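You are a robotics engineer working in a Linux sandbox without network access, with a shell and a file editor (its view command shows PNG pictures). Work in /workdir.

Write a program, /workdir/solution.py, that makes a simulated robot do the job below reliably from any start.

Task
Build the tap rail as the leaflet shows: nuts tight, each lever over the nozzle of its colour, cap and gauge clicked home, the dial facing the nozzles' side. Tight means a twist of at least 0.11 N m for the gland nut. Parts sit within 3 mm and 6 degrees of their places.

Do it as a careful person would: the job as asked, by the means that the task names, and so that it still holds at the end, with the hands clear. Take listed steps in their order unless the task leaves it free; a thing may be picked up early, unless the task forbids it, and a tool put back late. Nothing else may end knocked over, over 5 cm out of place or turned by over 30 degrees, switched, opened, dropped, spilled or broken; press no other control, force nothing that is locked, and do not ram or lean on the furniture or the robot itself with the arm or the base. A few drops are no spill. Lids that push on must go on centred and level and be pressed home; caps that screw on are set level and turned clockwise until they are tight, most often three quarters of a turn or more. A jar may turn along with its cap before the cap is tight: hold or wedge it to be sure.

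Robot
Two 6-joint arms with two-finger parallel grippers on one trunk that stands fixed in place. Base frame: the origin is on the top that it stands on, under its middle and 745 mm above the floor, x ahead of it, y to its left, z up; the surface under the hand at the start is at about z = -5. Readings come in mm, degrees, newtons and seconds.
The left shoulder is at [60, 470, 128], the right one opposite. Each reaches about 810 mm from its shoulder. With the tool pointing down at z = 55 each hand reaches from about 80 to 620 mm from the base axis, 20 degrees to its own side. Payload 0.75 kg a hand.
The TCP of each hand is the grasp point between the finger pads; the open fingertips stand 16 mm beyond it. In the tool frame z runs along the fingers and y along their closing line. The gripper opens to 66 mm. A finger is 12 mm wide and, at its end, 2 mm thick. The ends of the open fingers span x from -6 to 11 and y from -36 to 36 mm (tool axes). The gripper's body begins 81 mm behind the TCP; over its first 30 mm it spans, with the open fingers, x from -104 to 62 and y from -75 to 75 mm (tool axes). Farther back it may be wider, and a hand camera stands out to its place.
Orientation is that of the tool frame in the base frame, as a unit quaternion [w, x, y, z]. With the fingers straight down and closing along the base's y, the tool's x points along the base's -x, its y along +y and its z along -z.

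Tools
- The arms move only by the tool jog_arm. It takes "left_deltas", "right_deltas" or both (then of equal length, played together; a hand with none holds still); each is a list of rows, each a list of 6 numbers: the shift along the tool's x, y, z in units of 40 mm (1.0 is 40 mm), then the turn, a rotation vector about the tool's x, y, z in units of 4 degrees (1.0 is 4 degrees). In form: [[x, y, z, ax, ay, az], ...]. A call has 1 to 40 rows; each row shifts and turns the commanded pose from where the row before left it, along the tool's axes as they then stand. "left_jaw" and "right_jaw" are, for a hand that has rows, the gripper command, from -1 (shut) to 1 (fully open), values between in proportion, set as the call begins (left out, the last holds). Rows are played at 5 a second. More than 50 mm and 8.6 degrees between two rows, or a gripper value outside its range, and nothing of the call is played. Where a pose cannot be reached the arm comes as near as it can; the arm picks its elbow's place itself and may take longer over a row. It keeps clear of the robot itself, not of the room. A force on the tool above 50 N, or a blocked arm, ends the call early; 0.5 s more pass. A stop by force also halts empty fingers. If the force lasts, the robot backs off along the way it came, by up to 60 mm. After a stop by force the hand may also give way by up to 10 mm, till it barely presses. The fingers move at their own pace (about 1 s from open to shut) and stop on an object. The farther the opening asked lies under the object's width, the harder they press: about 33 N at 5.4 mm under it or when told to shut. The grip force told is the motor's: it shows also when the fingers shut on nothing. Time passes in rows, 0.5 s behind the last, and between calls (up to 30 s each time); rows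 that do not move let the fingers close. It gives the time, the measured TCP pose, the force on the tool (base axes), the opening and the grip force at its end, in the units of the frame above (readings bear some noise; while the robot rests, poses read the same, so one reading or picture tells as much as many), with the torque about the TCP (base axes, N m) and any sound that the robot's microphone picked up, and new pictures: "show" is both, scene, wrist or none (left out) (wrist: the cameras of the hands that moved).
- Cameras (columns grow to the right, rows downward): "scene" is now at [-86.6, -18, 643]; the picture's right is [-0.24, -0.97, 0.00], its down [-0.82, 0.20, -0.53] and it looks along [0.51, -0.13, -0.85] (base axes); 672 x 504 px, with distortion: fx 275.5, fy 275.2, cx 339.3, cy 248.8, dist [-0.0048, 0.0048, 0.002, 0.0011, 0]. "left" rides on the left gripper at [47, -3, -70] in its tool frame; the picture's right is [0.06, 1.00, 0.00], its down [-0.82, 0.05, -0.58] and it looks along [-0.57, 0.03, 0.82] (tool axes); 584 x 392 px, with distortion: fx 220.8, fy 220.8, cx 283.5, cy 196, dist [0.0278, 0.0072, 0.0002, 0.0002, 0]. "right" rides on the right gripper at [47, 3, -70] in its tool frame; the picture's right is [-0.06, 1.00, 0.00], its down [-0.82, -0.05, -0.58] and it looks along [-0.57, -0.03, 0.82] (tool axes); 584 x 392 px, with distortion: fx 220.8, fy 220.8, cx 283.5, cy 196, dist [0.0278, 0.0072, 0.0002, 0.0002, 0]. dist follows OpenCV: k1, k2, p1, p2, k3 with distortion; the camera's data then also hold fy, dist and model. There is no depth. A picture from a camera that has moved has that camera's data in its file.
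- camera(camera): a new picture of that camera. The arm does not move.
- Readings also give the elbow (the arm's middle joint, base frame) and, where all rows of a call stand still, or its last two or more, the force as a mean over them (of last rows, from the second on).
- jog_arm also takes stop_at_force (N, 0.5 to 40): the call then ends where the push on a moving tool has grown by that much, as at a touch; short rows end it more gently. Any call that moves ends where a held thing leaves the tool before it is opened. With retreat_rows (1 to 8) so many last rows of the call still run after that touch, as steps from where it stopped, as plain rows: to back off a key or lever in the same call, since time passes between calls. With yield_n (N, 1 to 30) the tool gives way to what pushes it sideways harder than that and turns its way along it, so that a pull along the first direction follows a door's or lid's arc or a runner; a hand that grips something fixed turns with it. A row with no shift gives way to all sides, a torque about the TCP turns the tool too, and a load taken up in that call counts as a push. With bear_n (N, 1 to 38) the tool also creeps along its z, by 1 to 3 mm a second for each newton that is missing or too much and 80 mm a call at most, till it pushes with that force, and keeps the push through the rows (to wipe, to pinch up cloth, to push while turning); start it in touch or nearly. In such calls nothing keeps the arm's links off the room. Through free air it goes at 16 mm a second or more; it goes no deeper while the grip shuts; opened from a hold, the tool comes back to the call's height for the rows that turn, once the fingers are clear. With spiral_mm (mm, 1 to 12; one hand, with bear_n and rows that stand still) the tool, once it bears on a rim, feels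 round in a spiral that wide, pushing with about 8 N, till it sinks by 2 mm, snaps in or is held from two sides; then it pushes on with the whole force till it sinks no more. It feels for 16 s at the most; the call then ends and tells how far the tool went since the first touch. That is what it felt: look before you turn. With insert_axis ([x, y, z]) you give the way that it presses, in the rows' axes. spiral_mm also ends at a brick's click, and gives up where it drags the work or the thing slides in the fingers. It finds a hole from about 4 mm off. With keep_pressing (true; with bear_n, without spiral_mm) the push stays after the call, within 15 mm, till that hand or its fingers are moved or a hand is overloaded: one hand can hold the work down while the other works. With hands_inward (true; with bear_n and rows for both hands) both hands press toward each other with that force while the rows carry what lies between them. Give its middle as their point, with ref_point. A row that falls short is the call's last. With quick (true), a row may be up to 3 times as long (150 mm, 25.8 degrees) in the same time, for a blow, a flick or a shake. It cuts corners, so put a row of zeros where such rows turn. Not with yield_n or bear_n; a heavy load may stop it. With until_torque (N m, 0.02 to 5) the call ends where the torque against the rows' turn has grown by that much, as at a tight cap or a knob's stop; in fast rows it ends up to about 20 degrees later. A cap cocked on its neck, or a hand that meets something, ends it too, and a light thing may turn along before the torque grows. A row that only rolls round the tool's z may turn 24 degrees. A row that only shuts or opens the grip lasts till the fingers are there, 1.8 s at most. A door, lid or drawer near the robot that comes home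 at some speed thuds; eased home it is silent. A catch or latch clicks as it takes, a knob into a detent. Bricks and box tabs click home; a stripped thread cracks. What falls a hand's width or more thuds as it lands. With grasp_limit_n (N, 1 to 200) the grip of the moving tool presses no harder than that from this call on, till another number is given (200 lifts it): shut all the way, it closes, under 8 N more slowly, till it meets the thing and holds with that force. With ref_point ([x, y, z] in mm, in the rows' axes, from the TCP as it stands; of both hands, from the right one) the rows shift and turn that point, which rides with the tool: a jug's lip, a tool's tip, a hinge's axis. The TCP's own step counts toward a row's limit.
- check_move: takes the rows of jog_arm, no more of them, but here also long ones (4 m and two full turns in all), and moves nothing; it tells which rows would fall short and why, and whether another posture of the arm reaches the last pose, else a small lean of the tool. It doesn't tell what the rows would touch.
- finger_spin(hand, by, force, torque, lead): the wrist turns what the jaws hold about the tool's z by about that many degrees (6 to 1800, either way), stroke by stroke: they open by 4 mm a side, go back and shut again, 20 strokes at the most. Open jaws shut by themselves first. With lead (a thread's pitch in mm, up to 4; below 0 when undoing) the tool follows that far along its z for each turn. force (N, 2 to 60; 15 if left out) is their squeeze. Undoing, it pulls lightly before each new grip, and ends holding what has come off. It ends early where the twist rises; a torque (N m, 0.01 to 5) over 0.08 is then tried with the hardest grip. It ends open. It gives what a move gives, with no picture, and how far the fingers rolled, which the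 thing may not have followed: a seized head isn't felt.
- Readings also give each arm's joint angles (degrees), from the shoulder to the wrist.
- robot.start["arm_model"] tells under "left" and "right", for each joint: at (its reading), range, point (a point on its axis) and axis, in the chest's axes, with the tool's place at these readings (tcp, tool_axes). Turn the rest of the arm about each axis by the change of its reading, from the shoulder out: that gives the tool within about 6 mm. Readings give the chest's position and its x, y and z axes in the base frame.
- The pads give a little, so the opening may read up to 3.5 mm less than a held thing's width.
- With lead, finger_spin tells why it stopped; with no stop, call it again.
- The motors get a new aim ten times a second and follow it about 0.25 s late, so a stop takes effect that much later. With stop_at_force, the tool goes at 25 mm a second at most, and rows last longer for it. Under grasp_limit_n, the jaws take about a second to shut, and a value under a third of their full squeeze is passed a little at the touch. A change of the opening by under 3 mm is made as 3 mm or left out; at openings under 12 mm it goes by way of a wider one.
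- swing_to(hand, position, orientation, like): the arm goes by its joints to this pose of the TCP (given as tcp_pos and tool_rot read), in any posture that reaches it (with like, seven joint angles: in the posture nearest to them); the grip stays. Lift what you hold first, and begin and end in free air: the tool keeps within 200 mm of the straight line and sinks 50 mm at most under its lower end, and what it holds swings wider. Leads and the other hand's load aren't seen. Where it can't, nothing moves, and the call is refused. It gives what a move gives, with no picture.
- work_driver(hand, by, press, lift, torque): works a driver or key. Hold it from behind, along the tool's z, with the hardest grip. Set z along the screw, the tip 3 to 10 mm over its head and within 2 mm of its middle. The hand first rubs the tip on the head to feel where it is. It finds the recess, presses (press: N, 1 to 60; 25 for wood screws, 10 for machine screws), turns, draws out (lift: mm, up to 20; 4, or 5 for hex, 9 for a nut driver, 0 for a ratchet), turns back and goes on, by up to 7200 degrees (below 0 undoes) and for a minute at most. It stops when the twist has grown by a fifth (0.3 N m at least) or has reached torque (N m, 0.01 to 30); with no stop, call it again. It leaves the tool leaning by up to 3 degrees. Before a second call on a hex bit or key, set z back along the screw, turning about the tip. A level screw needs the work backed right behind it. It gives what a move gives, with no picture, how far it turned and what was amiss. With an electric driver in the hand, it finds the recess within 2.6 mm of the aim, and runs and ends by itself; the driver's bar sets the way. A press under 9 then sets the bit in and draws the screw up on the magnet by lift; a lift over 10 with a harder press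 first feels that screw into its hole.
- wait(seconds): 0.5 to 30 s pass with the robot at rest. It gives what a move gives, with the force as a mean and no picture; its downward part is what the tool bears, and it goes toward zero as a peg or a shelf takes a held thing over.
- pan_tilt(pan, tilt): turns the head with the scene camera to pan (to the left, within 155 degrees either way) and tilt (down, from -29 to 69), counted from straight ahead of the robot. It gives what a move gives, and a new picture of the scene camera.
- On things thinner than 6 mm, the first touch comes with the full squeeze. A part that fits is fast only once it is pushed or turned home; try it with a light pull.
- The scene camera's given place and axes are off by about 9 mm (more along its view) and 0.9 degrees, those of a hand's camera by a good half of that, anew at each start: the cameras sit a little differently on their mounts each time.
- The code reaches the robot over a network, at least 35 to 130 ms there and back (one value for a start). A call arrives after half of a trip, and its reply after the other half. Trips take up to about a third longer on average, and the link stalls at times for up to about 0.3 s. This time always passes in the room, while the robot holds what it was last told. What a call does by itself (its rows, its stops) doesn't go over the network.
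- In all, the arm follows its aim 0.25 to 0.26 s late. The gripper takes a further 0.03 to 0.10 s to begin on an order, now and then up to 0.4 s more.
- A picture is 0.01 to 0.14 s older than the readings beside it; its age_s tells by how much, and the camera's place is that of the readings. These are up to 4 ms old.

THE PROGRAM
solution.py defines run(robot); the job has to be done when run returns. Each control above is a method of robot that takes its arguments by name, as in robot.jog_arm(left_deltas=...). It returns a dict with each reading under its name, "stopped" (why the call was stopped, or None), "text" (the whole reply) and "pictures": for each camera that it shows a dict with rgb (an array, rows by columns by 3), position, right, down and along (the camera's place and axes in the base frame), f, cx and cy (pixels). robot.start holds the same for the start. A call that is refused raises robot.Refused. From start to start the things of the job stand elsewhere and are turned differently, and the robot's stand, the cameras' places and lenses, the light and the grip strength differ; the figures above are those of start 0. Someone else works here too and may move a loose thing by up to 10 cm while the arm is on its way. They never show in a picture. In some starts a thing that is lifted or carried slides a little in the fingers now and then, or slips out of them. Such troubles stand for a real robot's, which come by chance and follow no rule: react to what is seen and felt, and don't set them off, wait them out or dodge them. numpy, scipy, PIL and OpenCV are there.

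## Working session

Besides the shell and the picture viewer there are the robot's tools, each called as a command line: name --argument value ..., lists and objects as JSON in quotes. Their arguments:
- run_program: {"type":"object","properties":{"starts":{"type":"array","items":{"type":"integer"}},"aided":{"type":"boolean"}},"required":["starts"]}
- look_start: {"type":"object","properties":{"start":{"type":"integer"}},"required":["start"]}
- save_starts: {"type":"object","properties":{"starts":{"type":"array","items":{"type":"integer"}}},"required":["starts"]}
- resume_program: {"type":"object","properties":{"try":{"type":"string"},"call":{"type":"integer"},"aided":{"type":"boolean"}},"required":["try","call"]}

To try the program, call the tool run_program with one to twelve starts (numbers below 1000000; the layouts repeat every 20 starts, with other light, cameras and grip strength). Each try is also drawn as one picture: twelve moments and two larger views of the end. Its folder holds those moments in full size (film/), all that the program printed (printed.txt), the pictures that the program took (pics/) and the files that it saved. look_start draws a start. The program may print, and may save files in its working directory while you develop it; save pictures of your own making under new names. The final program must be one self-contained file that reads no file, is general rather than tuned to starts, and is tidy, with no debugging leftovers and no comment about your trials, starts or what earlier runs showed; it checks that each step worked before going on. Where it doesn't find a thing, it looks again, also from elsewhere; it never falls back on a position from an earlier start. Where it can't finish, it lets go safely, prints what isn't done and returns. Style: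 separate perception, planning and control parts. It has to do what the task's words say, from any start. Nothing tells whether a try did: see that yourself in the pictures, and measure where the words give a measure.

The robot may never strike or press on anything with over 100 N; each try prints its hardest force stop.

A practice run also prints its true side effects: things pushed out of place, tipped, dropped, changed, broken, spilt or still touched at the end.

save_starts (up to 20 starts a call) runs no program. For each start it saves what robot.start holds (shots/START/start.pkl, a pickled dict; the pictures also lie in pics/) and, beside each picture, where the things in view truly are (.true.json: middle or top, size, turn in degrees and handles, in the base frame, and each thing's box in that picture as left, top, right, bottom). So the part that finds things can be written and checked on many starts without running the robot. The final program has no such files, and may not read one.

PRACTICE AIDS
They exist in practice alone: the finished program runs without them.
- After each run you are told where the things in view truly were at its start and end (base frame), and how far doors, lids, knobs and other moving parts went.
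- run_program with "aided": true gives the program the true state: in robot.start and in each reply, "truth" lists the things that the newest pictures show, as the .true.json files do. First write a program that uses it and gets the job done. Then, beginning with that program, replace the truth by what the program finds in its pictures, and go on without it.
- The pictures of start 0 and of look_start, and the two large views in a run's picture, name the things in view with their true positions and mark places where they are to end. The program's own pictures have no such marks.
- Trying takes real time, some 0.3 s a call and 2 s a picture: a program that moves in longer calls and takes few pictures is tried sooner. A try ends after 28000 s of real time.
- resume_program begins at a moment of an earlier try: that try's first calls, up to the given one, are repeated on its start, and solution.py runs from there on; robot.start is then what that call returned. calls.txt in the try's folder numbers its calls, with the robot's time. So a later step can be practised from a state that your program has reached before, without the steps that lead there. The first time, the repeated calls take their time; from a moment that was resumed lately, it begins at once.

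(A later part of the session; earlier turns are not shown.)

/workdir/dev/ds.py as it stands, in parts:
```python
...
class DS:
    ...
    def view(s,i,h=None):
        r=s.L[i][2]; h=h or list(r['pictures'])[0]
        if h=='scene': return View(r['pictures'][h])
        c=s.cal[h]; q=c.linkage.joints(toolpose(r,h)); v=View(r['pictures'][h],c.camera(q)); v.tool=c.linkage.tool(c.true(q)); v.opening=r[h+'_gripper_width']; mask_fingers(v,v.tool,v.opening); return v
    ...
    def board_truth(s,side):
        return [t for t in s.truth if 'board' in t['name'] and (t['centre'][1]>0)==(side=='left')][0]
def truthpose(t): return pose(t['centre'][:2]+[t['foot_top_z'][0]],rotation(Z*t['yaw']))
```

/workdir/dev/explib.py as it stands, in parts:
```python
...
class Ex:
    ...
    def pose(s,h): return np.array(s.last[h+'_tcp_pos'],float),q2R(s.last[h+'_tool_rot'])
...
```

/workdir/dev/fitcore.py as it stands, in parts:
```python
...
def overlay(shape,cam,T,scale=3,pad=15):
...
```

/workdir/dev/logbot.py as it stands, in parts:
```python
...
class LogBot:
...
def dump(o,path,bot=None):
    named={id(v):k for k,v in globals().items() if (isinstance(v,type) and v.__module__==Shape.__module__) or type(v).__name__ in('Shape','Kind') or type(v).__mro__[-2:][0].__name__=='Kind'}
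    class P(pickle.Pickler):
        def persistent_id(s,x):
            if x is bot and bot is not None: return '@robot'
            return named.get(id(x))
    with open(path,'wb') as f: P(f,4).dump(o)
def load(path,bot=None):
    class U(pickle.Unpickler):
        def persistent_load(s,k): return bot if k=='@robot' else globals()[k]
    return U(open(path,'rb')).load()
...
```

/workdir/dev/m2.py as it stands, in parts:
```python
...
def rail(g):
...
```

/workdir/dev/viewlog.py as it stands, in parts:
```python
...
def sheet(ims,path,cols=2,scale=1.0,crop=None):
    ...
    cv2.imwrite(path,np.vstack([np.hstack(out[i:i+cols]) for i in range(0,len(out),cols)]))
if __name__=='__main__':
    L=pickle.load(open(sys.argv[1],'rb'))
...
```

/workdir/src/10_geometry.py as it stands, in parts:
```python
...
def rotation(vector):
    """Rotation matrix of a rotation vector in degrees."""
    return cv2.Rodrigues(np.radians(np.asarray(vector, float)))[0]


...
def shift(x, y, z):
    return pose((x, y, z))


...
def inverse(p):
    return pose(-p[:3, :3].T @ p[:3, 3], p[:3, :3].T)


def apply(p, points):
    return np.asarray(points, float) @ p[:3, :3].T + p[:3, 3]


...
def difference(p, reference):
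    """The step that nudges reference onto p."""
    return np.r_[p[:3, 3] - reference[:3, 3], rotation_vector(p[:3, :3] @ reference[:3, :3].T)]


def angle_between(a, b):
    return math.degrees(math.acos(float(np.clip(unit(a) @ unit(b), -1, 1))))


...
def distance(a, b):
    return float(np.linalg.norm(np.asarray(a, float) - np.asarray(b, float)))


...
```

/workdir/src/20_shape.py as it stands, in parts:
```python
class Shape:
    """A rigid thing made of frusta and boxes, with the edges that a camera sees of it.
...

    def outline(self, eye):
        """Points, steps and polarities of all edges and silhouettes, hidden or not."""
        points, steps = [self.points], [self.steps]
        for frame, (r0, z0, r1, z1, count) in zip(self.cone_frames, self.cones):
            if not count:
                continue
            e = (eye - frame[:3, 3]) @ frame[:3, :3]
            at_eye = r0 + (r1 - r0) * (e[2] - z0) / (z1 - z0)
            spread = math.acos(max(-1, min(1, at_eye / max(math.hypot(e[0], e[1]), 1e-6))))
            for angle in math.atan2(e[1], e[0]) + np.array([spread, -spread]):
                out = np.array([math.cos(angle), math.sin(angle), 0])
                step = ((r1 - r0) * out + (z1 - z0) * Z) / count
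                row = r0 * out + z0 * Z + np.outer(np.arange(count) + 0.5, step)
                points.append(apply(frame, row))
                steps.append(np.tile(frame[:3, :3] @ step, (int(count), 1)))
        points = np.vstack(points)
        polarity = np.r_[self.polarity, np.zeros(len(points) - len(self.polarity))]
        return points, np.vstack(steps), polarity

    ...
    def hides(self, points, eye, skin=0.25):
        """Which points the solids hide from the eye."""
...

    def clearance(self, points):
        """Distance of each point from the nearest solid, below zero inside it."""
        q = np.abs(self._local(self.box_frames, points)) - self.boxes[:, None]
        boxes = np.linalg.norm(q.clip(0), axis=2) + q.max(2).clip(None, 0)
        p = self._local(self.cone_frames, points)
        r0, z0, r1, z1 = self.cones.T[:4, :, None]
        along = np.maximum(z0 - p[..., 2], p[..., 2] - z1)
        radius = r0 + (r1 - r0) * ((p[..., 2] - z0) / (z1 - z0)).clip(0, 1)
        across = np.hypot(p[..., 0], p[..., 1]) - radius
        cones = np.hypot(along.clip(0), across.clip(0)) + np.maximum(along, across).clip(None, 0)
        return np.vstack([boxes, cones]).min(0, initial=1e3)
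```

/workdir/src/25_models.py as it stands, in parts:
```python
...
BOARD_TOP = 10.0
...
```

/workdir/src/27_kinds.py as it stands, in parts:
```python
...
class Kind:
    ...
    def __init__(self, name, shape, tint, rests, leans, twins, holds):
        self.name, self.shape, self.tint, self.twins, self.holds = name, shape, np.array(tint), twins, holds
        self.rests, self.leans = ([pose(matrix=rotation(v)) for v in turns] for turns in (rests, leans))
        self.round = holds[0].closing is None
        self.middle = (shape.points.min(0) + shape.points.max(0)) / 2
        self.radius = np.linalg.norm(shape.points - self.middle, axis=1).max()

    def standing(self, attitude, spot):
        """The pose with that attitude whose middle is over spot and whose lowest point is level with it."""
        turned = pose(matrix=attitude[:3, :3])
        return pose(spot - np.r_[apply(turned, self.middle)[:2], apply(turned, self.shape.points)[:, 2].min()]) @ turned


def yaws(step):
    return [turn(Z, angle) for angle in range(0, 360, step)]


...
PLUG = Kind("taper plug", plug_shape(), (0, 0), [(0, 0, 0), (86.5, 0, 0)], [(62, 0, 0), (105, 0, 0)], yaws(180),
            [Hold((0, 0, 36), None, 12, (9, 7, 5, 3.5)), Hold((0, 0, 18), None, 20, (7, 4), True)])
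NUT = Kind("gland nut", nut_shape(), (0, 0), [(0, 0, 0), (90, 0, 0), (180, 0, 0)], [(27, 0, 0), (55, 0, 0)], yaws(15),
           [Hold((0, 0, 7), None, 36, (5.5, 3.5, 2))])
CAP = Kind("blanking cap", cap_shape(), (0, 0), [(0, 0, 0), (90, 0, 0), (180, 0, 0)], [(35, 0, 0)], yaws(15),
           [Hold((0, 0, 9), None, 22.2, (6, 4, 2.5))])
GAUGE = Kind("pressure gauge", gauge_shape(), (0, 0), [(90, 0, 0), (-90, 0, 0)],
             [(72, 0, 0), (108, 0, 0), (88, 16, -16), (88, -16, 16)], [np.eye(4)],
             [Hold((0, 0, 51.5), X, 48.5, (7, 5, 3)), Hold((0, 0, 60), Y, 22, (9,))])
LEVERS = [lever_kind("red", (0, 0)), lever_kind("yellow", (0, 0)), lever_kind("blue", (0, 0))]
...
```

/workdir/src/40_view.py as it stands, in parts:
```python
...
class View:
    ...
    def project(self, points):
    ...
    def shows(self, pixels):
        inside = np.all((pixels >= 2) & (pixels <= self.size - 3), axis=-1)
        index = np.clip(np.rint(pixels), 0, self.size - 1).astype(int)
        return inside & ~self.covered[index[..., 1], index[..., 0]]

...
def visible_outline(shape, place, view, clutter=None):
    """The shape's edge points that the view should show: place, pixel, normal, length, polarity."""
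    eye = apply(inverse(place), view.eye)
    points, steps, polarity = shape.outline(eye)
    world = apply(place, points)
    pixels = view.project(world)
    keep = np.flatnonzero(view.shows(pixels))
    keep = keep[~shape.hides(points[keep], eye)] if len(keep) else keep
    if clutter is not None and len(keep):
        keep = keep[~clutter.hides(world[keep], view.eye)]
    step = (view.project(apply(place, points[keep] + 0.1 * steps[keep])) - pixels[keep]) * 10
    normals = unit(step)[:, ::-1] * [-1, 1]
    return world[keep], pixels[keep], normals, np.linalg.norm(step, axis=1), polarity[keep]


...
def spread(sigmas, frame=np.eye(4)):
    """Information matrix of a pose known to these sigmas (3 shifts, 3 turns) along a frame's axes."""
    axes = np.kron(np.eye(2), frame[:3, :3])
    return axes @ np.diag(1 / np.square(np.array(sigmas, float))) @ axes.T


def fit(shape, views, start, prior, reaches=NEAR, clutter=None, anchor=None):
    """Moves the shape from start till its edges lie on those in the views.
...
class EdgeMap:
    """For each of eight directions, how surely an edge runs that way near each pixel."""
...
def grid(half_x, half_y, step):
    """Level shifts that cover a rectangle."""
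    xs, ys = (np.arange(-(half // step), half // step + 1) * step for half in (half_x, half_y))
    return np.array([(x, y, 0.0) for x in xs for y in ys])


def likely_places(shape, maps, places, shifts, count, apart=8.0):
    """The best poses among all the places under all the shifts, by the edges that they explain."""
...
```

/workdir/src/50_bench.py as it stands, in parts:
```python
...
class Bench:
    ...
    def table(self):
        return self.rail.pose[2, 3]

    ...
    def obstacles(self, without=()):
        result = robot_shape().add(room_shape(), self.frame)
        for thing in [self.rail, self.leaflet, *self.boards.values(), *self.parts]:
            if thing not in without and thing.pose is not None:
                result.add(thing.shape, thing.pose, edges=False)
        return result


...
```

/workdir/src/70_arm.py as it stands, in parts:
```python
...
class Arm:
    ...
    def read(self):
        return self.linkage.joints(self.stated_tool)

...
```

run_program --starts '[22,23,5,27,8,29,10,11,13,14,36,18]' --aided true

```text
start 22: the program ran to its end; ended at 149 s after 56 calls; force stops 0; side effects: none; picture: runs/021_start22/film.png
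truly, at the start (base frame, mm): tap rail middle [259.0, 62.0, 20.0], turned -159.0 degrees; taper plug middle [288.0, 366.0, 30.0], turned 28.0 degrees; red tap lever middle [260.0, -111.0, 10.0], turned -86.0 degrees; taper plug middle [404.0, 308.0, 30.0], turned 142.0 degrees; yellow tap lever middle [306.0, -293.0, 10.0], turned -116.0 degrees; taper plug middle [208.0, 298.0, 30.0], turned -5.0 degrees; blue tap lever middle [349.0, -214.0, 7.0], turned 99.0 degrees; gland nut middle [328.0, 458.0, 6.0], turned 176.0 degrees; gland nut middle [258.0, 465.0, 7.0], turned 155.0 degrees; gland nut middle [285.0, 313.0, 10.0], turned -32.0 degrees; blanking cap middle [240.0, 387.0, 13.0], turned 75.0 degrees; pressure gauge middle [271.0, -179.0, 14.0], turned 150.0 degrees; tap rail leaflet middle [528.0, 38.0, 125.0], turned -97.0 degrees; tap rail parts board middle [228.0, -204.0, 5.0], turned -97.0 degrees; tap rail parts board middle [300.0, 351.0, 6.0], turned -97.0 degrees
truly, at the end (base frame, mm): tap rail middle [259.0, 62.0, 20.0], turned -159.0 degrees; taper plug middle [288.0, 366.0, 30.0], turned 28.0 degrees; red tap lever middle [260.0, -111.0, 10.0], turned -86.0 degrees; taper plug middle [404.0, 308.0, 30.0], turned 142.0 degrees; yellow tap lever middle [306.0, -293.0, 10.0], turned -116.0 degrees; taper plug middle [208.0, 298.0, 30.0], turned -5.0 degrees; blue tap lever middle [349.0, -214.0, 7.0], turned 99.0 degrees; gland nut middle [328.0, 458.0, 6.0], turned 176.0 degrees; gland nut middle [292.0, 526.0, 0.0], turned 148.0 degrees; gland nut middle [285.0, 313.0, 10.0], turned -32.0 degrees; blanking cap middle [240.0, 387.0, 13.0], turned 75.0 degrees; pressure gauge middle [271.0, -179.0, 14.0], turned 150.0 degrees; tap rail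 parts board middle [300.0, 351.0, 6.0], turned -97.0 degrees; tap rail parts board middle [228.0, -204.0, 5.0], turned -97.0 degrees
right 8 7 6 0.8
left 8 6 6 1.0

start 23: the program ran to its end; ended at 157 s after 57 calls; force stops 0; side effects: none; picture: runs/021_start23/film.png
truly, at the start (base frame, mm): tap rail middle [343.0, 81.0, 26.0], turned -40.0 degrees; taper plug middle [316.0, 516.0, 9.0], turned 18.0 degrees; red tap lever middle [483.0, -246.0, 16.0], turned -157.0 degrees; taper plug middle [359.0, 323.0, 37.0], turned -61.0 degrees; yellow tap lever middle [487.0, -141.0, 13.0], turned -125.0 degrees; taper plug middle [414.0, 368.0, 27.0], turned 164.0 degrees; blue tap lever middle [429.0, -258.0, 16.0], turned 163.0 degrees; gland nut middle [331.0, 387.0, 16.0], turned -33.0 degrees; gland nut middle [228.0, 416.0, 16.0], turned 121.0 degrees; gland nut middle [239.0, 252.0, 16.0], turned -109.0 degrees; blanking cap middle [165.0, 350.0, 10.0], turned -92.0 degrees; pressure gauge middle [234.0, -129.0, 15.0], turned 162.0 degrees; tap rail parts board middle [294.0, 356.0, 12.0], turned -82.0 degrees; tap rail parts board middle [373.0, -199.0, 12.0], turned -82.0 degrees; tap rail leaflet middle [607.0, 69.0, 132.0], turned -80.0 degrees
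truly, at the end (base frame, mm): tap rail middle [343.0, 81.0, 26.0], turned -40.0 degrees; taper plug middle [316.0, 516.0, 9.0], turned 18.0 degrees; red tap lever middle [483.0, -246.0, 16.0], turned -157.0 degrees; taper plug middle [359.0, 323.0, 37.0], turned -61.0 degrees; yellow tap lever middle [487.0, -141.0, 13.0], turned -125.0 degrees; taper plug middle [414.0, 368.0, 27.0], turned 164.0 degrees; blue tap lever middle [429.0, -258.0, 16.0], turned 163.0 degrees; gland nut middle [331.0, 387.0, 16.0], turned -33.0 degrees; gland nut middle [228.0, 416.0, 16.0], turned 121.0 degrees; gland nut middle [239.0, 252.0, 16.0], turned -109.0 degrees; blanking cap middle [165.0, 350.0, 10.0], turned -92.0 degrees; pressure gauge middle [234.0, -129.0, 15.0], turned 162.0 degrees; tap rail parts board middle [294.0, 356.0, 12.0], turned -82.0 degrees; tap rail parts board middle [373.0, -199.0, 12.0], turned -82.0 degrees
right 8 6 6 0.8
left 8 7 7 1.1

start 5: the program ran to its end; ended at 149 s after 55 calls; force stops 0; side effects: none; picture: runs/021_start5/film.png
truly, at the start (base frame, mm): tap rail middle [306.0, 104.0, 24.0], turned 13.0 degrees; taper plug middle [450.0, 373.0, 34.0], turned 78.0 degrees; red tap lever middle [372.0, -136.0, 14.0], turned -32.0 degrees; taper plug middle [432.0, 324.0, 34.0], turned 170.0 degrees; yellow tap lever middle [234.0, -207.0, 14.0], turned -44.0 degrees; taper plug middle [465.0, 268.0, 34.0], turned 164.0 degrees; blue tap lever middle [332.0, -306.0, 14.0], turned -139.0 degrees; gland nut middle [514.0, 394.0, 11.0], turned -136.0 degrees; gland nut middle [361.0, 423.0, 14.0], turned 98.0 degrees; gland nut middle [379.0, 232.0, 4.0], turned -141.0 degrees; blanking cap middle [283.0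, 392.0, 17.0], turned 102.0 degrees; pressure gauge middle [218.0, -303.0, 16.0], turned 31.0 degrees; tap rail leaflet middle [575.0, 8.0, 129.0], turned -103.0 degrees; tap rail parts board middle [248.0, -198.0, 9.0], turned -102.0 degrees; tap rail parts board middle [387.0, 364.0, 10.0], turned -104.0 degrees
truly, at the end (base frame, mm): tap rail middle [306.0, 104.0, 24.0], turned 13.0 degrees; taper plug middle [450.0, 373.0, 34.0], turned 78.0 degrees; red tap lever middle [372.0, -136.0, 14.0], turned -32.0 degrees; taper plug middle [432.0, 324.0, 34.0], turned 170.0 degrees; yellow tap lever middle [234.0, -207.0, 14.0], turned -44.0 degrees; taper plug middle [465.0, 268.0, 34.0], turned 164.0 degrees; blue tap lever middle [332.0, -306.0, 14.0], turned -139.0 degrees; gland nut middle [514.0, 394.0, 11.0], turned -136.0 degrees; gland nut middle [361.0, 423.0, 14.0], turned 98.0 degrees; gland nut middle [379.0, 232.0, 4.0], turned -141.0 degrees; blanking cap middle [283.0, 392.0, 17.0], turned 102.0 degrees; pressure gauge middle [218.0, -303.0, 16.0], turned 31.0 degrees; tap rail parts board middle [387.0, 364.0, 10.0], turned -104.0 degrees; tap rail parts board middle [248.0, -198.0, 9.0], turned -102.0 degrees
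right 8 7 6 0.9
left 8 8 7 1.2

start 27: the program ran to its end; ended at 154 s after 58 calls; force stops 0; side effects: none; picture: runs/021_start27/film.png
truly, at the start (base frame, mm): tap rail middle [329.0, -65.0, 23.0], turned -97.0 degrees; taper plug middle [413.0, 177.0, 33.0], turned -180.0 degrees; red tap lever middle [365.0, -416.0, 13.0], turned 156.0 degrees; taper plug middle [488.0, 224.0, 6.0], turned -87.0 degrees; yellow tap lever middle [437.0, -411.0, 10.0], turned 40.0 degrees; taper plug middle [401.0, 218.0, 33.0], turned -54.0 degrees; blue tap lever middle [406.0, -272.0, 13.0], turned -66.0 degrees; gland nut middle [291.0, 295.0, 13.0], turned -13.0 degrees; gland nut middle [212.0, 212.0, 9.0], turned -104.0 degrees; gland nut middle [303.0, 167.0, 13.0], turned -33.0 degrees; blanking cap middle [238.0, 319.0, 16.0], turned -93.0 degrees; pressure gauge middle [235.0, -279.0, 17.0], turned 2.0 degrees; tap rail parts board middle [331.0, 220.0, 9.0], turned -91.0 degrees; tap rail parts board middle [319.0, -340.0, 8.0], turned -91.0 degrees; tap rail leaflet middle [578.0, -55.0, 128.0], turned -85.0 degrees
truly, at the end (base frame, mm): tap rail middle [329.0, -65.0, 23.0], turned -97.0 degrees; taper plug middle [413.0, 177.0, 33.0], turned -180.0 degrees; red tap lever middle [365.0, -416.0, 13.0], turned 156.0 degrees; taper plug middle [488.0, 224.0, 6.0], turned -87.0 degrees; yellow tap lever middle [437.0, -411.0, 10.0], turned 40.0 degrees; taper plug middle [401.0, 218.0, 33.0], turned -54.0 degrees; blue tap lever middle [406.0, -272.0, 13.0], turned -66.0 degrees; gland nut middle [291.0, 295.0, 13.0], turned -13.0 degrees; gland nut middle [212.0, 212.0, 9.0], turned -104.0 degrees; gland nut middle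 [303.0, 167.0, 13.0], turned -33.0 degrees; blanking cap middle [238.0, 319.0, 16.0], turned -93.0 degrees; pressure gauge middle [235.0, -279.0, 17.0], turned 2.0 degrees; tap rail parts board middle [319.0, -340.0, 8.0], turned -91.0 degrees; tap rail parts board middle [331.0, 220.0, 9.0], turned -91.0 degrees
right 8 7 7 0.9
left 8 7 7 1.2

start 8: the program ran to its end; ended at 154 s after 57 calls; force stops 0; side effects: none; picture: runs/021_start8/film.png
truly, at the start (base frame, mm): tap rail middle [308.0, 48.0, 26.0], turned 173.0 degrees; taper plug middle [439.0, 381.0, 37.0], turned -130.0 degrees; red tap lever middle [420.0, -122.0, 15.0], turned -159.0 degrees; taper plug middle [489.0, 305.0, 9.0], turned -72.0 degrees; yellow tap lever middle [316.0, -226.0, 16.0], turned 160.0 degrees; taper plug middle [282.0, 322.0, 37.0], turned -168.0 degrees; blue tap lever middle [440.0, -296.0, 16.0], turned 2.0 degrees; gland nut middle [342.0, 437.0, 13.0], turned -69.0 degrees; gland nut middle [314.0, 377.0, 16.0], turned 102.0 degrees; gland nut middle [346.0, 234.0, 16.0], turned 26.0 degrees; blanking cap middle [196.0, 374.0, 10.0], turned 59.0 degrees; pressure gauge middle [479.0, -190.0, 20.0], turned -128.0 degrees; tap rail parts board middle [380.0, -232.0, 12.0], turned -85.0 degrees; tap rail parts board middle [334.0, 326.0, 12.0], turned -85.0 degrees; tap rail leaflet middle [630.0, 31.0, 132.0], turned -85.0 degrees
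truly, at the end (base frame, mm): tap rail middle [308.0, 48.0, 26.0], turned 173.0 degrees; taper plug middle [439.0, 381.0, 37.0], turned -130.0 degrees; red tap lever middle [420.0, -122.0, 15.0], turned -159.0 degrees; taper plug middle [489.0, 305.0, 9.0], turned -72.0 degrees; yellow tap lever middle [316.0, -226.0, 16.0], turned 160.0 degrees; taper plug middle [282.0, 322.0, 37.0], turned -168.0 degrees; blue tap lever middle [440.0, -296.0, 16.0], turned 2.0 degrees; gland nut middle [342.0, 437.0, 13.0], turned -69.0 degrees; gland nut middle [314.0, 377.0, 16.0], turned 102.0 degrees; gland nut middle [346.0, 234.0, 16.0], turned 26.0 degrees; blanking cap middle [196.0, 374.0, 10.0], turned 59.0 degrees; pressure gauge middle [479.0, -190.0, 20.0], turned -128.0 degrees; tap rail parts board middle [334.0, 326.0, 12.0], turned -85.0 degrees; tap rail parts board middle [380.0, -232.0, 12.0], turned -85.0 degrees
right 8 7 6 0.8
left 8 7 7 1.2

start 29: the program ran to its end; ended at 148 s after 55 calls; force stops 0; side effects: none; picture: runs/021_start29/film.png
truly, at the start (base frame, mm): tap rail middle [284.0, 15.0, 17.0], turned -31.0 degrees; taper plug middle [308.0, 465.0, 0.0], turned -177.0 degrees; red tap lever middle [405.0, -332.0, 5.0], turned 23.0 degrees; taper plug middle [331.0, 350.0, 28.0], turned -83.0 degrees; yellow tap lever middle [483.0, -252.0, 7.0], turned 40.0 degrees; taper plug middle [285.0, 386.0, 28.0], turned -143.0 degrees; blue tap lever middle [348.0, -242.0, 7.0], turned -131.0 degrees; gland nut middle [244.0, 257.0, 7.0], turned -89.0 degrees; gland nut middle [284.0, 330.0, 7.0], turned -167.0 degrees; gland nut middle [325.0, 176.0, -3.0], turned -81.0 degrees; blanking cap middle [162.0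, 354.0, 0.0], turned -131.0 degrees; pressure gauge middle [415.0, -156.0, 11.0], turned 75.0 degrees; tap rail parts board middle [370.0, -226.0, 3.0], turned -86.0 degrees; tap rail parts board middle [310.0, 319.0, 3.0], turned -83.0 degrees; tap rail leaflet middle [615.0, -5.0, 123.0], turned -82.0 degrees
truly, at the end (base frame, mm): tap rail middle [284.0, 15.0, 17.0], turned -31.0 degrees; taper plug middle [308.0, 465.0, 0.0], turned -177.0 degrees; red tap lever middle [405.0, -332.0, 5.0], turned 23.0 degrees; taper plug middle [331.0, 350.0, 28.0], turned -83.0 degrees; yellow tap lever middle [483.0, -252.0, 7.0], turned 40.0 degrees; taper plug middle [285.0, 386.0, 28.0], turned -143.0 degrees; blue tap lever middle [348.0, -242.0, 7.0], turned -131.0 degrees; gland nut middle [244.0, 257.0, 7.0], turned -89.0 degrees; gland nut middle [284.0, 330.0, 7.0], turned -167.0 degrees; gland nut middle [325.0, 176.0, -3.0], turned -81.0 degrees; blanking cap middle [162.0, 354.0, 0.0], turned -131.0 degrees; pressure gauge middle [415.0, -156.0, 11.0], turned 75.0 degrees; tap rail parts board middle [310.0, 319.0, 3.0], turned -83.0 degrees; tap rail parts board middle [370.0, -226.0, 3.0], turned -86.0 degrees
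right 8 6 6 0.8
left 8 7 6 1.0

start 10: the program ran to its end; ended at 157 s after 55 calls; force stops 0; side effects: none; picture: runs/021_start10/film.png
truly, at the start (base frame, mm): tap rail middle [240.0, -13.0, 22.0], turned -145.0 degrees; taper plug middle [323.0, 316.0, 33.0], turned 158.0 degrees; red tap lever middle [220.0, -227.0, 12.0], turned -21.0 degrees; taper plug middle [375.0, 123.0, 5.0], turned -170.0 degrees; yellow tap lever middle [409.0, -388.0, 12.0], turned -56.0 degrees; taper plug middle [209.0, 239.0, 33.0], turned 87.0 degrees; blue tap lever middle [406.0, -274.0, 12.0], turned -74.0 degrees; gland nut middle [189.0, 346.0, 10.0], turned -74.0 degrees; gland nut middle [117.0, 207.0, 9.0], turned -165.0 degrees; gland nut middle [265.0, 207.0, 12.0], turned 180.0 degrees; blanking cap middle [123.0, 289.0, 15.0], turned -109.0 degrees; pressure gauge middle [278.0, -417.0, 16.0], turned -148.0 degrees; tap rail leaflet middle [523.0, 46.0, 128.0], turned -86.0 degrees; tap rail parts board middle [231.0, 245.0, 8.0], turned -82.0 degrees; tap rail parts board middle [305.0, -306.0, 8.0], turned -81.0 degrees
truly, at the end (base frame, mm): tap rail middle [240.0, -13.0, 22.0], turned -145.0 degrees; taper plug middle [323.0, 316.0, 33.0], turned 158.0 degrees; red tap lever middle [220.0, -227.0, 12.0], turned -21.0 degrees; taper plug middle [375.0, 123.0, 5.0], turned -170.0 degrees; yellow tap lever middle [409.0, -388.0, 12.0], turned -56.0 degrees; taper plug middle [209.0, 239.0, 33.0], turned 87.0 degrees; blue tap lever middle [406.0, -274.0, 12.0], turned -74.0 degrees; gland nut middle [189.0, 346.0, 10.0], turned -74.0 degrees; gland nut middle [117.0, 207.0, 9.0], turned -165.0 degrees; gland nut middle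 [265.0, 207.0, 12.0], turned 180.0 degrees; blanking cap middle [123.0, 289.0, 15.0], turned -109.0 degrees; pressure gauge middle [278.0, -417.0, 16.0], turned -148.0 degrees; tap rail parts board middle [305.0, -306.0, 8.0], turned -81.0 degrees; tap rail parts board middle [231.0, 245.0, 8.0], turned -82.0 degrees
right 8 7 6 0.8
left 8 6 5 0.9

start 11: the program ran to its end; ended at 140 s after 54 calls; force stops 0; side effects: none; picture: runs/021_start11/film.png
truly, at the start (base frame, mm): tap rail middle [271.0, -27.0, 27.0], turned 129.0 degrees; taper plug middle [359.0, 335.0, 37.0], turned 12.0 degrees; red tap lever middle [136.0, -205.0, 13.0], turned -166.0 degrees; taper plug middle [391.0, 282.0, 37.0], turned -111.0 degrees; yellow tap lever middle [326.0, -252.0, 17.0], turned -55.0 degrees; taper plug middle [295.0, 341.0, 37.0], turned 161.0 degrees; blue tap lever middle [331.0, -361.0, 17.0], turned -113.0 degrees; gland nut middle [366.0, 154.0, 17.0], turned 127.0 degrees; gland nut middle [309.0, 263.0, 17.0], turned 46.0 degrees; gland nut middle [285.0, 198.0, 17.0], turned -135.0 degrees; blanking cap middle [259.0, 370.0, 20.0], turned -21.0 degrees; pressure gauge middle [259.0, -373.0, 21.0], turned -26.0 degrees; tap rail parts board middle [330.0, 262.0, 13.0], turned -101.0 degrees; tap rail leaflet middle [536.0, -132.0, 132.0], turned -98.0 degrees; tap rail parts board middle [238.0, -295.0, 12.0], turned -104.0 degrees
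truly, at the end (base frame, mm): tap rail middle [271.0, -27.0, 27.0], turned 129.0 degrees; taper plug middle [359.0, 335.0, 37.0], turned 12.0 degrees; red tap lever middle [136.0, -205.0, 13.0], turned -166.0 degrees; taper plug middle [391.0, 282.0, 37.0], turned -111.0 degrees; yellow tap lever middle [326.0, -252.0, 17.0], turned -55.0 degrees; taper plug middle [295.0, 341.0, 37.0], turned 161.0 degrees; blue tap lever middle [331.0, -361.0, 17.0], turned -113.0 degrees; gland nut middle [366.0, 154.0, 17.0], turned 127.0 degrees; gland nut middle [309.0, 263.0, 17.0], turned 46.0 degrees; gland nut middle [285.0, 198.0, 17.0], turned -135.0 degrees; blanking cap middle [259.0, 370.0, 20.0], turned -21.0 degrees; pressure gauge middle [259.0, -373.0, 21.0], turned -26.0 degrees; tap rail parts board middle [238.0, -295.0, 12.0], turned -104.0 degrees; tap rail parts board middle [330.0, 262.0, 13.0], turned -101.0 degrees; tap rail leaflet middle [536.0, -132.0, 132.0], turned -98.0 degrees
right 8 7 6 0.8
left 8 6 6 0.9

start 13: the program ran to its end; ended at 151 s after 55 calls; force stops 0; side effects: none; picture: runs/021_start13/film.png
truly, at the start (base frame, mm): tap rail middle [250.0, -24.0, 20.0], turned -121.0 degrees; taper plug middle [237.0, 397.0, 2.0], turned -168.0 degrees; red tap lever middle [448.0, -221.0, 10.0], turned -97.0 degrees; taper plug middle [311.0, 304.0, 30.0], turned 154.0 degrees; yellow tap lever middle [351.0, -216.0, 10.0], turned -142.0 degrees; taper plug middle [216.0, 238.0, 30.0], turned -15.0 degrees; blue tap lever middle [397.0, -344.0, 10.0], turned -130.0 degrees; gland nut middle [194.0, 302.0, 10.0], turned 179.0 degrees; gland nut middle [363.0, 197.0, 7.0], turned 103.0 degrees; gland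 nut middle [189.0, 140.0, 10.0], turned -104.0 degrees; blanking cap middle [90.0, 252.0, 3.0], turned 43.0 degrees; pressure gauge middle [464.0, -320.0, 14.0], turned -137.0 degrees; tap rail parts board middle [230.0, 246.0, 6.0], turned -77.0 degrees; tap rail leaflet middle [556.0, 23.0, 125.0], turned -74.0 degrees; tap rail parts board middle [367.0, -283.0, 5.0], turned -81.0 degrees
truly, at the end (base frame, mm): tap rail middle [250.0, -24.0, 20.0], turned -121.0 degrees; taper plug middle [237.0, 397.0, 2.0], turned -168.0 degrees; red tap lever middle [448.0, -221.0, 10.0], turned -97.0 degrees; taper plug middle [311.0, 304.0, 30.0], turned 154.0 degrees; yellow tap lever middle [351.0, -216.0, 10.0], turned -142.0 degrees; taper plug middle [216.0, 238.0, 30.0], turned -15.0 degrees; blue tap lever middle [397.0, -344.0, 10.0], turned -130.0 degrees; gland nut middle [194.0, 302.0, 10.0], turned 179.0 degrees; gland nut middle [363.0, 197.0, 7.0], turned 103.0 degrees; gland nut middle [189.0, 140.0, 10.0], turned -104.0 degrees; blanking cap middle [90.0, 252.0, 3.0], turned 43.0 degrees; pressure gauge middle [464.0, -320.0, 14.0], turned -137.0 degrees; tap rail parts board middle [230.0, 246.0, 6.0], turned -77.0 degrees; tap rail parts board middle [367.0, -283.0, 5.0], turned -81.0 degrees
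right 8 3 6 0.8
left 8 7 6 1.0

start 14: the program ran to its end; ended at 150 s after 55 calls; force stops 0; side effects: none; picture: runs/021_start14/film.png
truly, at the start (base frame, mm): tap rail middle [219.0, -37.0, 22.0], turned -150.0 degrees; taper plug middle [287.0, 315.0, 33.0], turned 52.0 degrees; red tap lever middle [332.0, -238.0, 12.0], turned -98.0 degrees; taper plug middle [225.0, 251.0, 33.0], turned 24.0 degrees; yellow tap lever middle [251.0, -184.0, 4.0], turned -175.0 degrees; taper plug middle [400.0, 145.0, 5.0], turned -155.0 degrees; blue tap lever middle [397.0, -320.0, 12.0], turned 77.0 degrees; gland nut middle [215.0, 327.0, 12.0], turned -169.0 degrees; gland nut middle [170.0, 220.0, 12.0], turned -118.0 degrees; gland nut middle [277.0, 222.0, 12.0], turned -94.0 degrees; blanking cap middle [163.0, 346.0, 15.0], turned -39.0 degrees; pressure gauge middle [311.0, -364.0, 16.0], turned 75.0 degrees; tap rail leaflet middle [530.0, 48.0, 128.0], turned -81.0 degrees; tap rail parts board middle [247.0, 258.0, 8.0], turned -82.0 degrees; tap rail parts board middle [321.0, -297.0, 8.0], turned -82.0 degrees
truly, at the end (base frame, mm): tap rail middle [219.0, -37.0, 22.0], turned -150.0 degrees; taper plug middle [287.0, 315.0, 33.0], turned 52.0 degrees; red tap lever middle [332.0, -238.0, 12.0], turned -98.0 degrees; taper plug middle [225.0, 251.0, 33.0], turned 24.0 degrees; yellow tap lever middle [251.0, -184.0, 4.0], turned -175.0 degrees; taper plug middle [400.0, 145.0, 5.0], turned -155.0 degrees; blue tap lever middle [397.0, -320.0, 12.0], turned 77.0 degrees; gland nut middle [215.0, 327.0, 12.0], turned -169.0 degrees; gland nut middle [170.0, 220.0, 12.0], turned -118.0 degrees; gland nut middle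 [277.0, 222.0, 12.0], turned -94.0 degrees; blanking cap middle [163.0, 346.0, 15.0], turned -39.0 degrees; pressure gauge middle [311.0, -364.0, 16.0], turned 75.0 degrees; tap rail parts board middle [321.0, -297.0, 8.0], turned -82.0 degrees; tap rail parts board middle [247.0, 258.0, 8.0], turned -82.0 degrees
right 8 7 6 0.8
left 8 6 6 0.9

start 36: the program ran to its end; ended at 149 s after 56 calls; force stops 0; side effects: none; picture: runs/021_start36/film.png
truly, at the start (base frame, mm): tap rail middle [270.0, 36.0, 24.0], turned 81.0 degrees; taper plug middle [296.0, 416.0, 25.0], turned 88.0 degrees; red tap lever middle [221.0, -352.0, 14.0], turned -1.0 degrees; taper plug middle [378.0, 274.0, 35.0], turned -10.0 degrees; yellow tap lever middle [284.0, -220.0, 14.0], turned 156.0 degrees; taper plug middle [370.0, 392.0, 35.0], turned -139.0 degrees; blue tap lever middle [395.0, -318.0, 12.0], turned -38.0 degrees; gland nut middle [276.0, 360.0, 14.0], turned 11.0 degrees; gland nut middle [215.0, 413.0, 11.0], turned -30.0 degrees; gland nut middle [252.0, 238.0, 14.0], turned 135.0 degrees; blanking cap middle [203.0, 306.0, 17.0], turned -90.0 degrees; pressure gauge middle [297.0, -370.0, 14.0], turned -107.0 degrees; tap rail leaflet middle [535.0, 77.0, 130.0], turned -92.0 degrees; tap rail parts board middle [273.0, 307.0, 10.0], turned -90.0 degrees; tap rail parts board middle [276.0, -253.0, 10.0], turned -90.0 degrees
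truly, at the end (base frame, mm): tap rail middle [270.0, 36.0, 24.0], turned 81.0 degrees; taper plug middle [296.0, 416.0, 25.0], turned 88.0 degrees; red tap lever middle [221.0, -352.0, 14.0], turned -1.0 degrees; taper plug middle [378.0, 274.0, 35.0], turned -10.0 degrees; yellow tap lever middle [284.0, -220.0, 14.0], turned 156.0 degrees; taper plug middle [370.0, 392.0, 35.0], turned -139.0 degrees; blue tap lever middle [395.0, -318.0, 12.0], turned -38.0 degrees; gland nut middle [276.0, 360.0, 14.0], turned 11.0 degrees; gland nut middle [215.0, 413.0, 11.0], turned -30.0 degrees; gland nut middle [252.0, 238.0, 14.0], turned 135.0 degrees; blanking cap middle [203.0, 306.0, 17.0], turned -90.0 degrees; pressure gauge middle [297.0, -370.0, 14.0], turned -107.0 degrees; tap rail parts board middle [273.0, 307.0, 10.0], turned -90.0 degrees; tap rail parts board middle [276.0, -253.0, 10.0], turned -90.0 degrees
right 8 8 7 0.9
left 8 6 6 1.0

start 18: the program ran to its end; ended at 159 s after 56 calls; force stops 0; side effects: none; picture: runs/021_start18/film.png
truly, at the start (base frame, mm): tap rail middle [203.0, -6.0, 24.0], turned -131.0 degrees; taper plug middle [292.0, 287.0, 35.0], turned 11.0 degrees; red tap lever middle [169.0, -345.0, 14.0], turned -110.0 degrees; taper plug middle [330.0, 332.0, 35.0], turned 52.0 degrees; yellow tap lever middle [168.0, -189.0, 14.0], turned 115.0 degrees; taper plug middle [368.0, 240.0, 35.0], turned 73.0 degrees; blue tap lever middle [245.0, -204.0, 14.0], turned -157.0 degrees; gland nut middle [190.0, 283.0, 11.0], turned 87.0 degrees; gland nut middle [428.0, 302.0, 12.0], turned 78.0 degrees; gland nut middle [279.0, 175.0, 12.0], turned 87.0 degrees; blanking cap middle [217.0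, 330.0, 18.0], turned 161.0 degrees; pressure gauge middle [293.0, -340.0, 18.0], turned -117.0 degrees; tap rail parts board middle [308.0, 278.0, 10.0], turned -98.0 degrees; tap rail leaflet middle [525.0, 20.0, 130.0], turned -96.0 degrees; tap rail parts board middle [229.0, -276.0, 10.0], turned -98.0 degrees
truly, at the end (base frame, mm): tap rail middle [203.0, -6.0, 24.0], turned -131.0 degrees; taper plug middle [292.0, 287.0, 35.0], turned 11.0 degrees; red tap lever middle [169.0, -345.0, 14.0], turned -110.0 degrees; taper plug middle [330.0, 332.0, 35.0], turned 52.0 degrees; yellow tap lever middle [168.0, -189.0, 14.0], turned 115.0 degrees; taper plug middle [368.0, 240.0, 35.0], turned 73.0 degrees; blue tap lever middle [245.0, -204.0, 14.0], turned -157.0 degrees; gland nut middle [190.0, 283.0, 11.0], turned 87.0 degrees; gland nut middle [428.0, 302.0, 12.0], turned 78.0 degrees; gland nut middle [279.0, 175.0, 12.0], turned 87.0 degrees; blanking cap middle [217.0, 330.0, 18.0], turned 161.0 degrees; pressure gauge middle [293.0, -340.0, 18.0], turned -117.0 degrees; tap rail parts board middle [308.0, 278.0, 10.0], turned -98.0 degrees; tap rail parts board middle [229.0, -276.0, 10.0], turned -98.0 degrees
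right 8 7 6 0.8
left 8 7 6 1.1
```

```bash
cd /workdir; python - <<'E'
s=open('src/20_shape.py').read()
s=s.replace('''    def outline(self, eye):''','''    def near(self, point, reach):
        """The solids that come within reach of a point."""
        close, result = self._distances(point)[:, 0] < reach, Shape()
        boxes, cones = close[:len(self.boxes)], close[len(self.boxes):]
        result.box_frames, result.boxes = self.box_frames[boxes], self.boxes[boxes]
        result.cone_frames, result.cones = self.cone_frames[cones], self.cones[cones]
        return result

    def outline(self, eye):''')
s=s.replace('''    def clearance(self, points):
        """Distance of each point from the nearest solid, below zero inside it."""
''','''    def _distances(self, points):
''').replace('''        return np.vstack([boxes, cones]).min(0, initial=1e3)
''','''        return np.vstack([boxes, cones])

    def clearance(self, points):
        """Distance of each point from the nearest solid, below zero inside it."""
        return self._distances(points).min(0, initial=1e3)
''')
open('src/20_shape.py','w').write(s)
s=open('src/40_view.py').read()
s=s.replace("clutter.hides(world[keep], view.eye)]","clutter.hides(world[keep], view.eye, skin=1.5)]")
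open('src/40_view.py','w').write(s)
s=open('src/27_kinds.py').read()
s=s.replace('''        self.radius = np.linalg.norm(shape.points - self.middle, axis=1).max()
''','''        self.radius = np.linalg.norm(shape.points - self.middle, axis=1).max()
        lattice = self.middle + np.array(list(itertools.product(range(-39, 40, 3), repeat=3)))
        self.core = lattice[shape.clearance(lattice) < -2]
''')
open('src/27_kinds.py','w').write(s)
E
cat > src/55_parts.py <<'E'


def best_views(views, point, count):
    """The nearest of the views that show the surroundings of a point."""
    around = point + 14 * np.array([X, -X, Y, -Y])
    showing = [view for view in views if view.shows(view.project(around)).all()]
    return sorted(showing, key=lambda view: distance(view.eye, point))[:count]


def merit(kind, found, solids):
    """How well a fit explains the pictures, less for sinking into the solids or floating over them."""
    gap = solids.clearance(apply(found.pose, kind.shape.points)).min()
    return (found.support - 0.3 - 0.04 * max(abs(gap) - 2.5, 0)) * found.length


def look_alikes(kind, place):
    """Poses in which the part has nearly the same outline: turned over, or tipped a little."""
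    turns = [(180, 0, 0), (0, 0, 180)] + [sign * angle * axis for sign in (1, -1) for angle in (20, 45) for axis in (X, Y, Z)]
    if kind.round:
        turns = [v for v in turns if not v[2]] + [(90, 0, 0), (-90, 0, 0), (0, 90, 0), (0, -90, 0)]
    return [place @ pose(kind.middle, rotation(v)) @ pose(-kind.middle) for v in turns]


def find_part(kind, maps, spot, solids, reach=18):
    """The best fit of a part of this kind that lies, any way up, near a spot on the table."""
    views, places = [edges.view for edges in maps], []
    for attitude in kind.rests + kind.leans:
        step = 360 if kind.round and abs(attitude[2, 2]) > 0.99 else 15 if kind.radius > 22 else 30
        places += [kind.standing(yaw @ attitude, spot) for yaw in yaws(step)]
    shifts = np.vstack([grid(reach, reach, 3) + floor * Z for floor in (0, BOARD_TOP)])

    def fitted(start):
        return fit(kind.shape, views, start, spread([6, 6, 4, 12, 12, 12]), (5, 4, 3, 2.5, 2, 1.5), solids)

    def best(fits):
        return max(fits, key=lambda found: merit(kind, found, solids))

    found = best(map(fitted, likely_places(kind.shape, maps, places, shifts, 8)))
    return best([found, *map(fitted, look_alikes(kind, found.pose))])
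E
cat > dev/d1.py <<'E'
from ds import *
from multiprocessing import Pool
KIND={'taper plug':PLUG,'gland nut':NUT,'blanking cap':CAP,'pressure gauge':GAUGE,**{k.name.replace(' ',' tap '):k for k in LEVERS}}
RUNS=[r for r in sorted(glob.glob('/workdir/runs/02[01]_*')) if not r.endswith('020_start2')]
def offset(d,side):
    t=d.board_truth(side); return d.bench.boards[side].pose@inverse(truthpose(t))
def tilt(P): return angle_between(P[:3,2],Z)
def job(r):
    d=DS(r); out=[]; S=d.bench.obstacles()
    for side in('left','right'):
        over=[v for n,v in d.views('over',side)+d.views('board',side)]; maps={id(v):EdgeMap(v,1) for v in over}; O=offset(d,side); cl=d.views('close',side)
        for t in d.truth:
            if t['name'] not in KIND or (t['centre'][1]>0)!=(side=='left'): continue
            k=KIND[t['name']]; c=apply(O,t['centre']); spot=np.r_[c[:2]+np.random.uniform(-10,10,2),d.bench.table]; vs=best_views(over,c,3); sol=S.near(c,70); t0=time.time()
            f=find_part(k,[maps[id(v)] for v in vs],spot,sol); dt=time.time()-t0
            cv=[v for n,v in cl if n[3]==t]; g=find_part(k,[EdgeMap(v,2) for v in cv[:1]],np.r_[apply(f.pose,k.middle)[:2],d.bench.table],sol,9) if cv else f
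            out.append((r,side,t,f,g,len(vs),dt,c))
    return out
if __name__=='__main__':
    cv2.setNumThreads(1); R=sum(Pool(2).map(job,RUNS),[]); pickle.dump(R,open('d1.pkl','wb'))
    for i,(r,side,t,f,g,n,dt,c) in enumerate(R):
        k=KIND[t['name']]; e=[(distance(apply(x.pose,k.middle),c),(tilt(x.pose) if 'lever' not in k.name else min(tilt(x.pose),180-tilt(x.pose)))-t['tilt']) for x in(f,g)]
        if any(a>6 or abs(b)>8 for a,b in e) or min(f.support,g.support)<.55: print(i,r[-8:],k.name,t['tilt'],n,np.round(e).ravel(),round(f.support,2),round(g.support,2))
    print(len(R),np.mean([x[6] for x in R]))
E
cd dev; export OMP_NUM_THREADS=1 OPENBLAS_NUM_THREADS=1; time python d1.py
```

```text
7 0_start1 red lever 0 3 [ 3. 13.  2.  2.] 0.76 0.85
9 0_start1 blue lever 0 3 [ 2. 17.  2.  1.] 0.71 0.89
10 0_start1 pressure gauge 90 3 [26.  0. 25. -1.] 0.57 0.67
13 0_start4 taper plug 87 3 [3. 2. 4. 1.] 0.54 0.58
17 0_start4 blanking cap 0 3 [3. 2. 1. 2.] 0.5 0.68
18 0_start4 red lever 90 3 [  4. -10.   5.  -5.] 0.71 0.75
19 0_start4 yellow lever 0 3 [ 1.  2.  4. 11.] 0.77 0.83
22 0_start6 taper plug 58 3 [21.  3. 26. 35.] 0.4 0.32
24 0_start6 taper plug 0 3 [2. 1. 3. 1.] 0.53 0.53
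30 0_start6 yellow lever 0 3 [ 2.  1.  4. 11.] 0.78 0.85
31 0_start6 blue lever 0 3 [ 2.  1.  6. 10.] 0.79 0.9
39 _start10 blanking cap 0 2 [2. 9. 2. 1.] 0.52 0.7
42 _start10 blue lever 0 3 [ 1.  5.  2. 11.] 0.68 0.89
50 _start11 blanking cap 0 2 [2. 0. 4. 8.] 0.66 0.73
53 _start11 blue lever 0 3 [ 1.  8.  7. 90.] 0.68 0.65
62 _start13 red lever 0 3 [17. 68. 19.  0.] 0.56 0.0
63 _start13 yellow lever 0 3 [25. 56. 30. 84.] 0.54 0.36
64 _start13 blue lever 0 3 [23. 62. 13.  0.] 0.34 0.0
65 _start13 pressure gauge 90 3 [28. -1. 42.  0.] 0.16 0.0
74 _start14 yellow lever 90 3 [  1.  -1.   6. -12.] 0.77 0.87
75 _start14 blue lever 0 3 [ 2. 10.  1.  5.] 0.81 0.78
78 _start18 taper plug 0 3 [1. 1. 1. 2.] 0.57 0.44
79 _start18 taper plug 0 3 [1. 2. 1. 1.] 0.57 0.54
94 _start22 blanking cap 0 3 [ 5. 15.  3.  1.] 0.61 0.76
95 _start22 red lever 0 3 [4. 9. 2. 4.] 0.77 0.82
99 _start23 taper plug 87 3 [ 4.  3.  2. -0.] 0.43 0.68
105 _start23 blanking cap 90 3 [2. 3. 2. 2.] 0.51 0.69
106 _start23 red lever 0 3 [ 3. 19. 10. 85.] 0.69 0.62
108 _start23 blue lever 0 3 [ 2.  1.  4. 25.] 0.68 0.78
111 _start27 taper plug 86 3 [3. 0. 2. 3.] 0.46 0.73
129 _start29 yellow lever 0 3 [ 1.  3.  7. 13.] 0.75 0.81
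130 _start29 blue lever 0 3 [ 2.  8.  1. 10.] 0.81 0.7
134 _start36 taper plug 0 3 [2. 0. 1. 1.] 0.58 0.55
139 _start36 red lever 0 3 [ 2. 10.  2.  1.] 0.76 0.87
151 1_start5 yellow lever 0 3 [ 2. 13.  2.  4.] 0.83 0.8
152 1_start5 blue lever 0 3 [ 2.  2.  6. 89.] 0.71 0.47
154 1_start8 taper plug 0 3 [2. 1. 2. 0.] 0.6 0.49
155 1_start8 taper plug 87 3 [5. 7. 3. 1.] 0.4 0.73
164 1_start8 pressure gauge 90 3 [1. 4. 7. 3.] 0.57 0.76
165 0.9801000479495887
real	1m52.656s
user	3m29.562s
sys	0m1.568s
```

```bash
cd /workdir/dev; cat > d1v.py <<'E'
from d1 import *
R=pickle.load(open('d1.pkl','rb')); ims=[]; D={}
for i in eval(sys.argv[1]):
    r,side,t,f,g,n,dt,c=R[i]; d=D.get(r) or D.setdefault(r,DS(r)); k=KIND[t['name']]
    vs=best_views([v for n,v in d.views('over',side)+d.views('board',side)],c,3); cv=[v for n,v in d.views('close',side) if n[3]==t]
    ims+=[(i,overlay(k.shape,v,f.pose,size=225,pad=12)) for v in (vs*3)[:3]]+[('c',overlay(k.shape,cv[0],g.pose,size=225))]
sheet(ims,'/workdir/v/a.png',8)
E
python d1v.py "[9,10,22,53,62,78,106,155,152,39]"; python - <<'E'
from d1 import *
for r in RUNS:
    d=DS(r); print(r[-8:],[difference(d.bench.boards[h].pose,truthpose(d.board_truth(h)))[[0,1,2,5]].round(1) for h in('left','right')],difference(d.bench.rail.pose,truthpose([t for t in d.truth if t['name']=='tap rail'][0]))[[0,1,2,5]].round(1),difference(d.bench.leaflet.pose@shift(0,96.5,0),truthpose([t for t in d.truth if 'leaf' in t['name']][0]))[[0,1,2,5]].round(1))
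E
```

```text
Traceback (most recent call last):
  File "<stdin>", line 3, in <module>
IndexError: list index out of range
```

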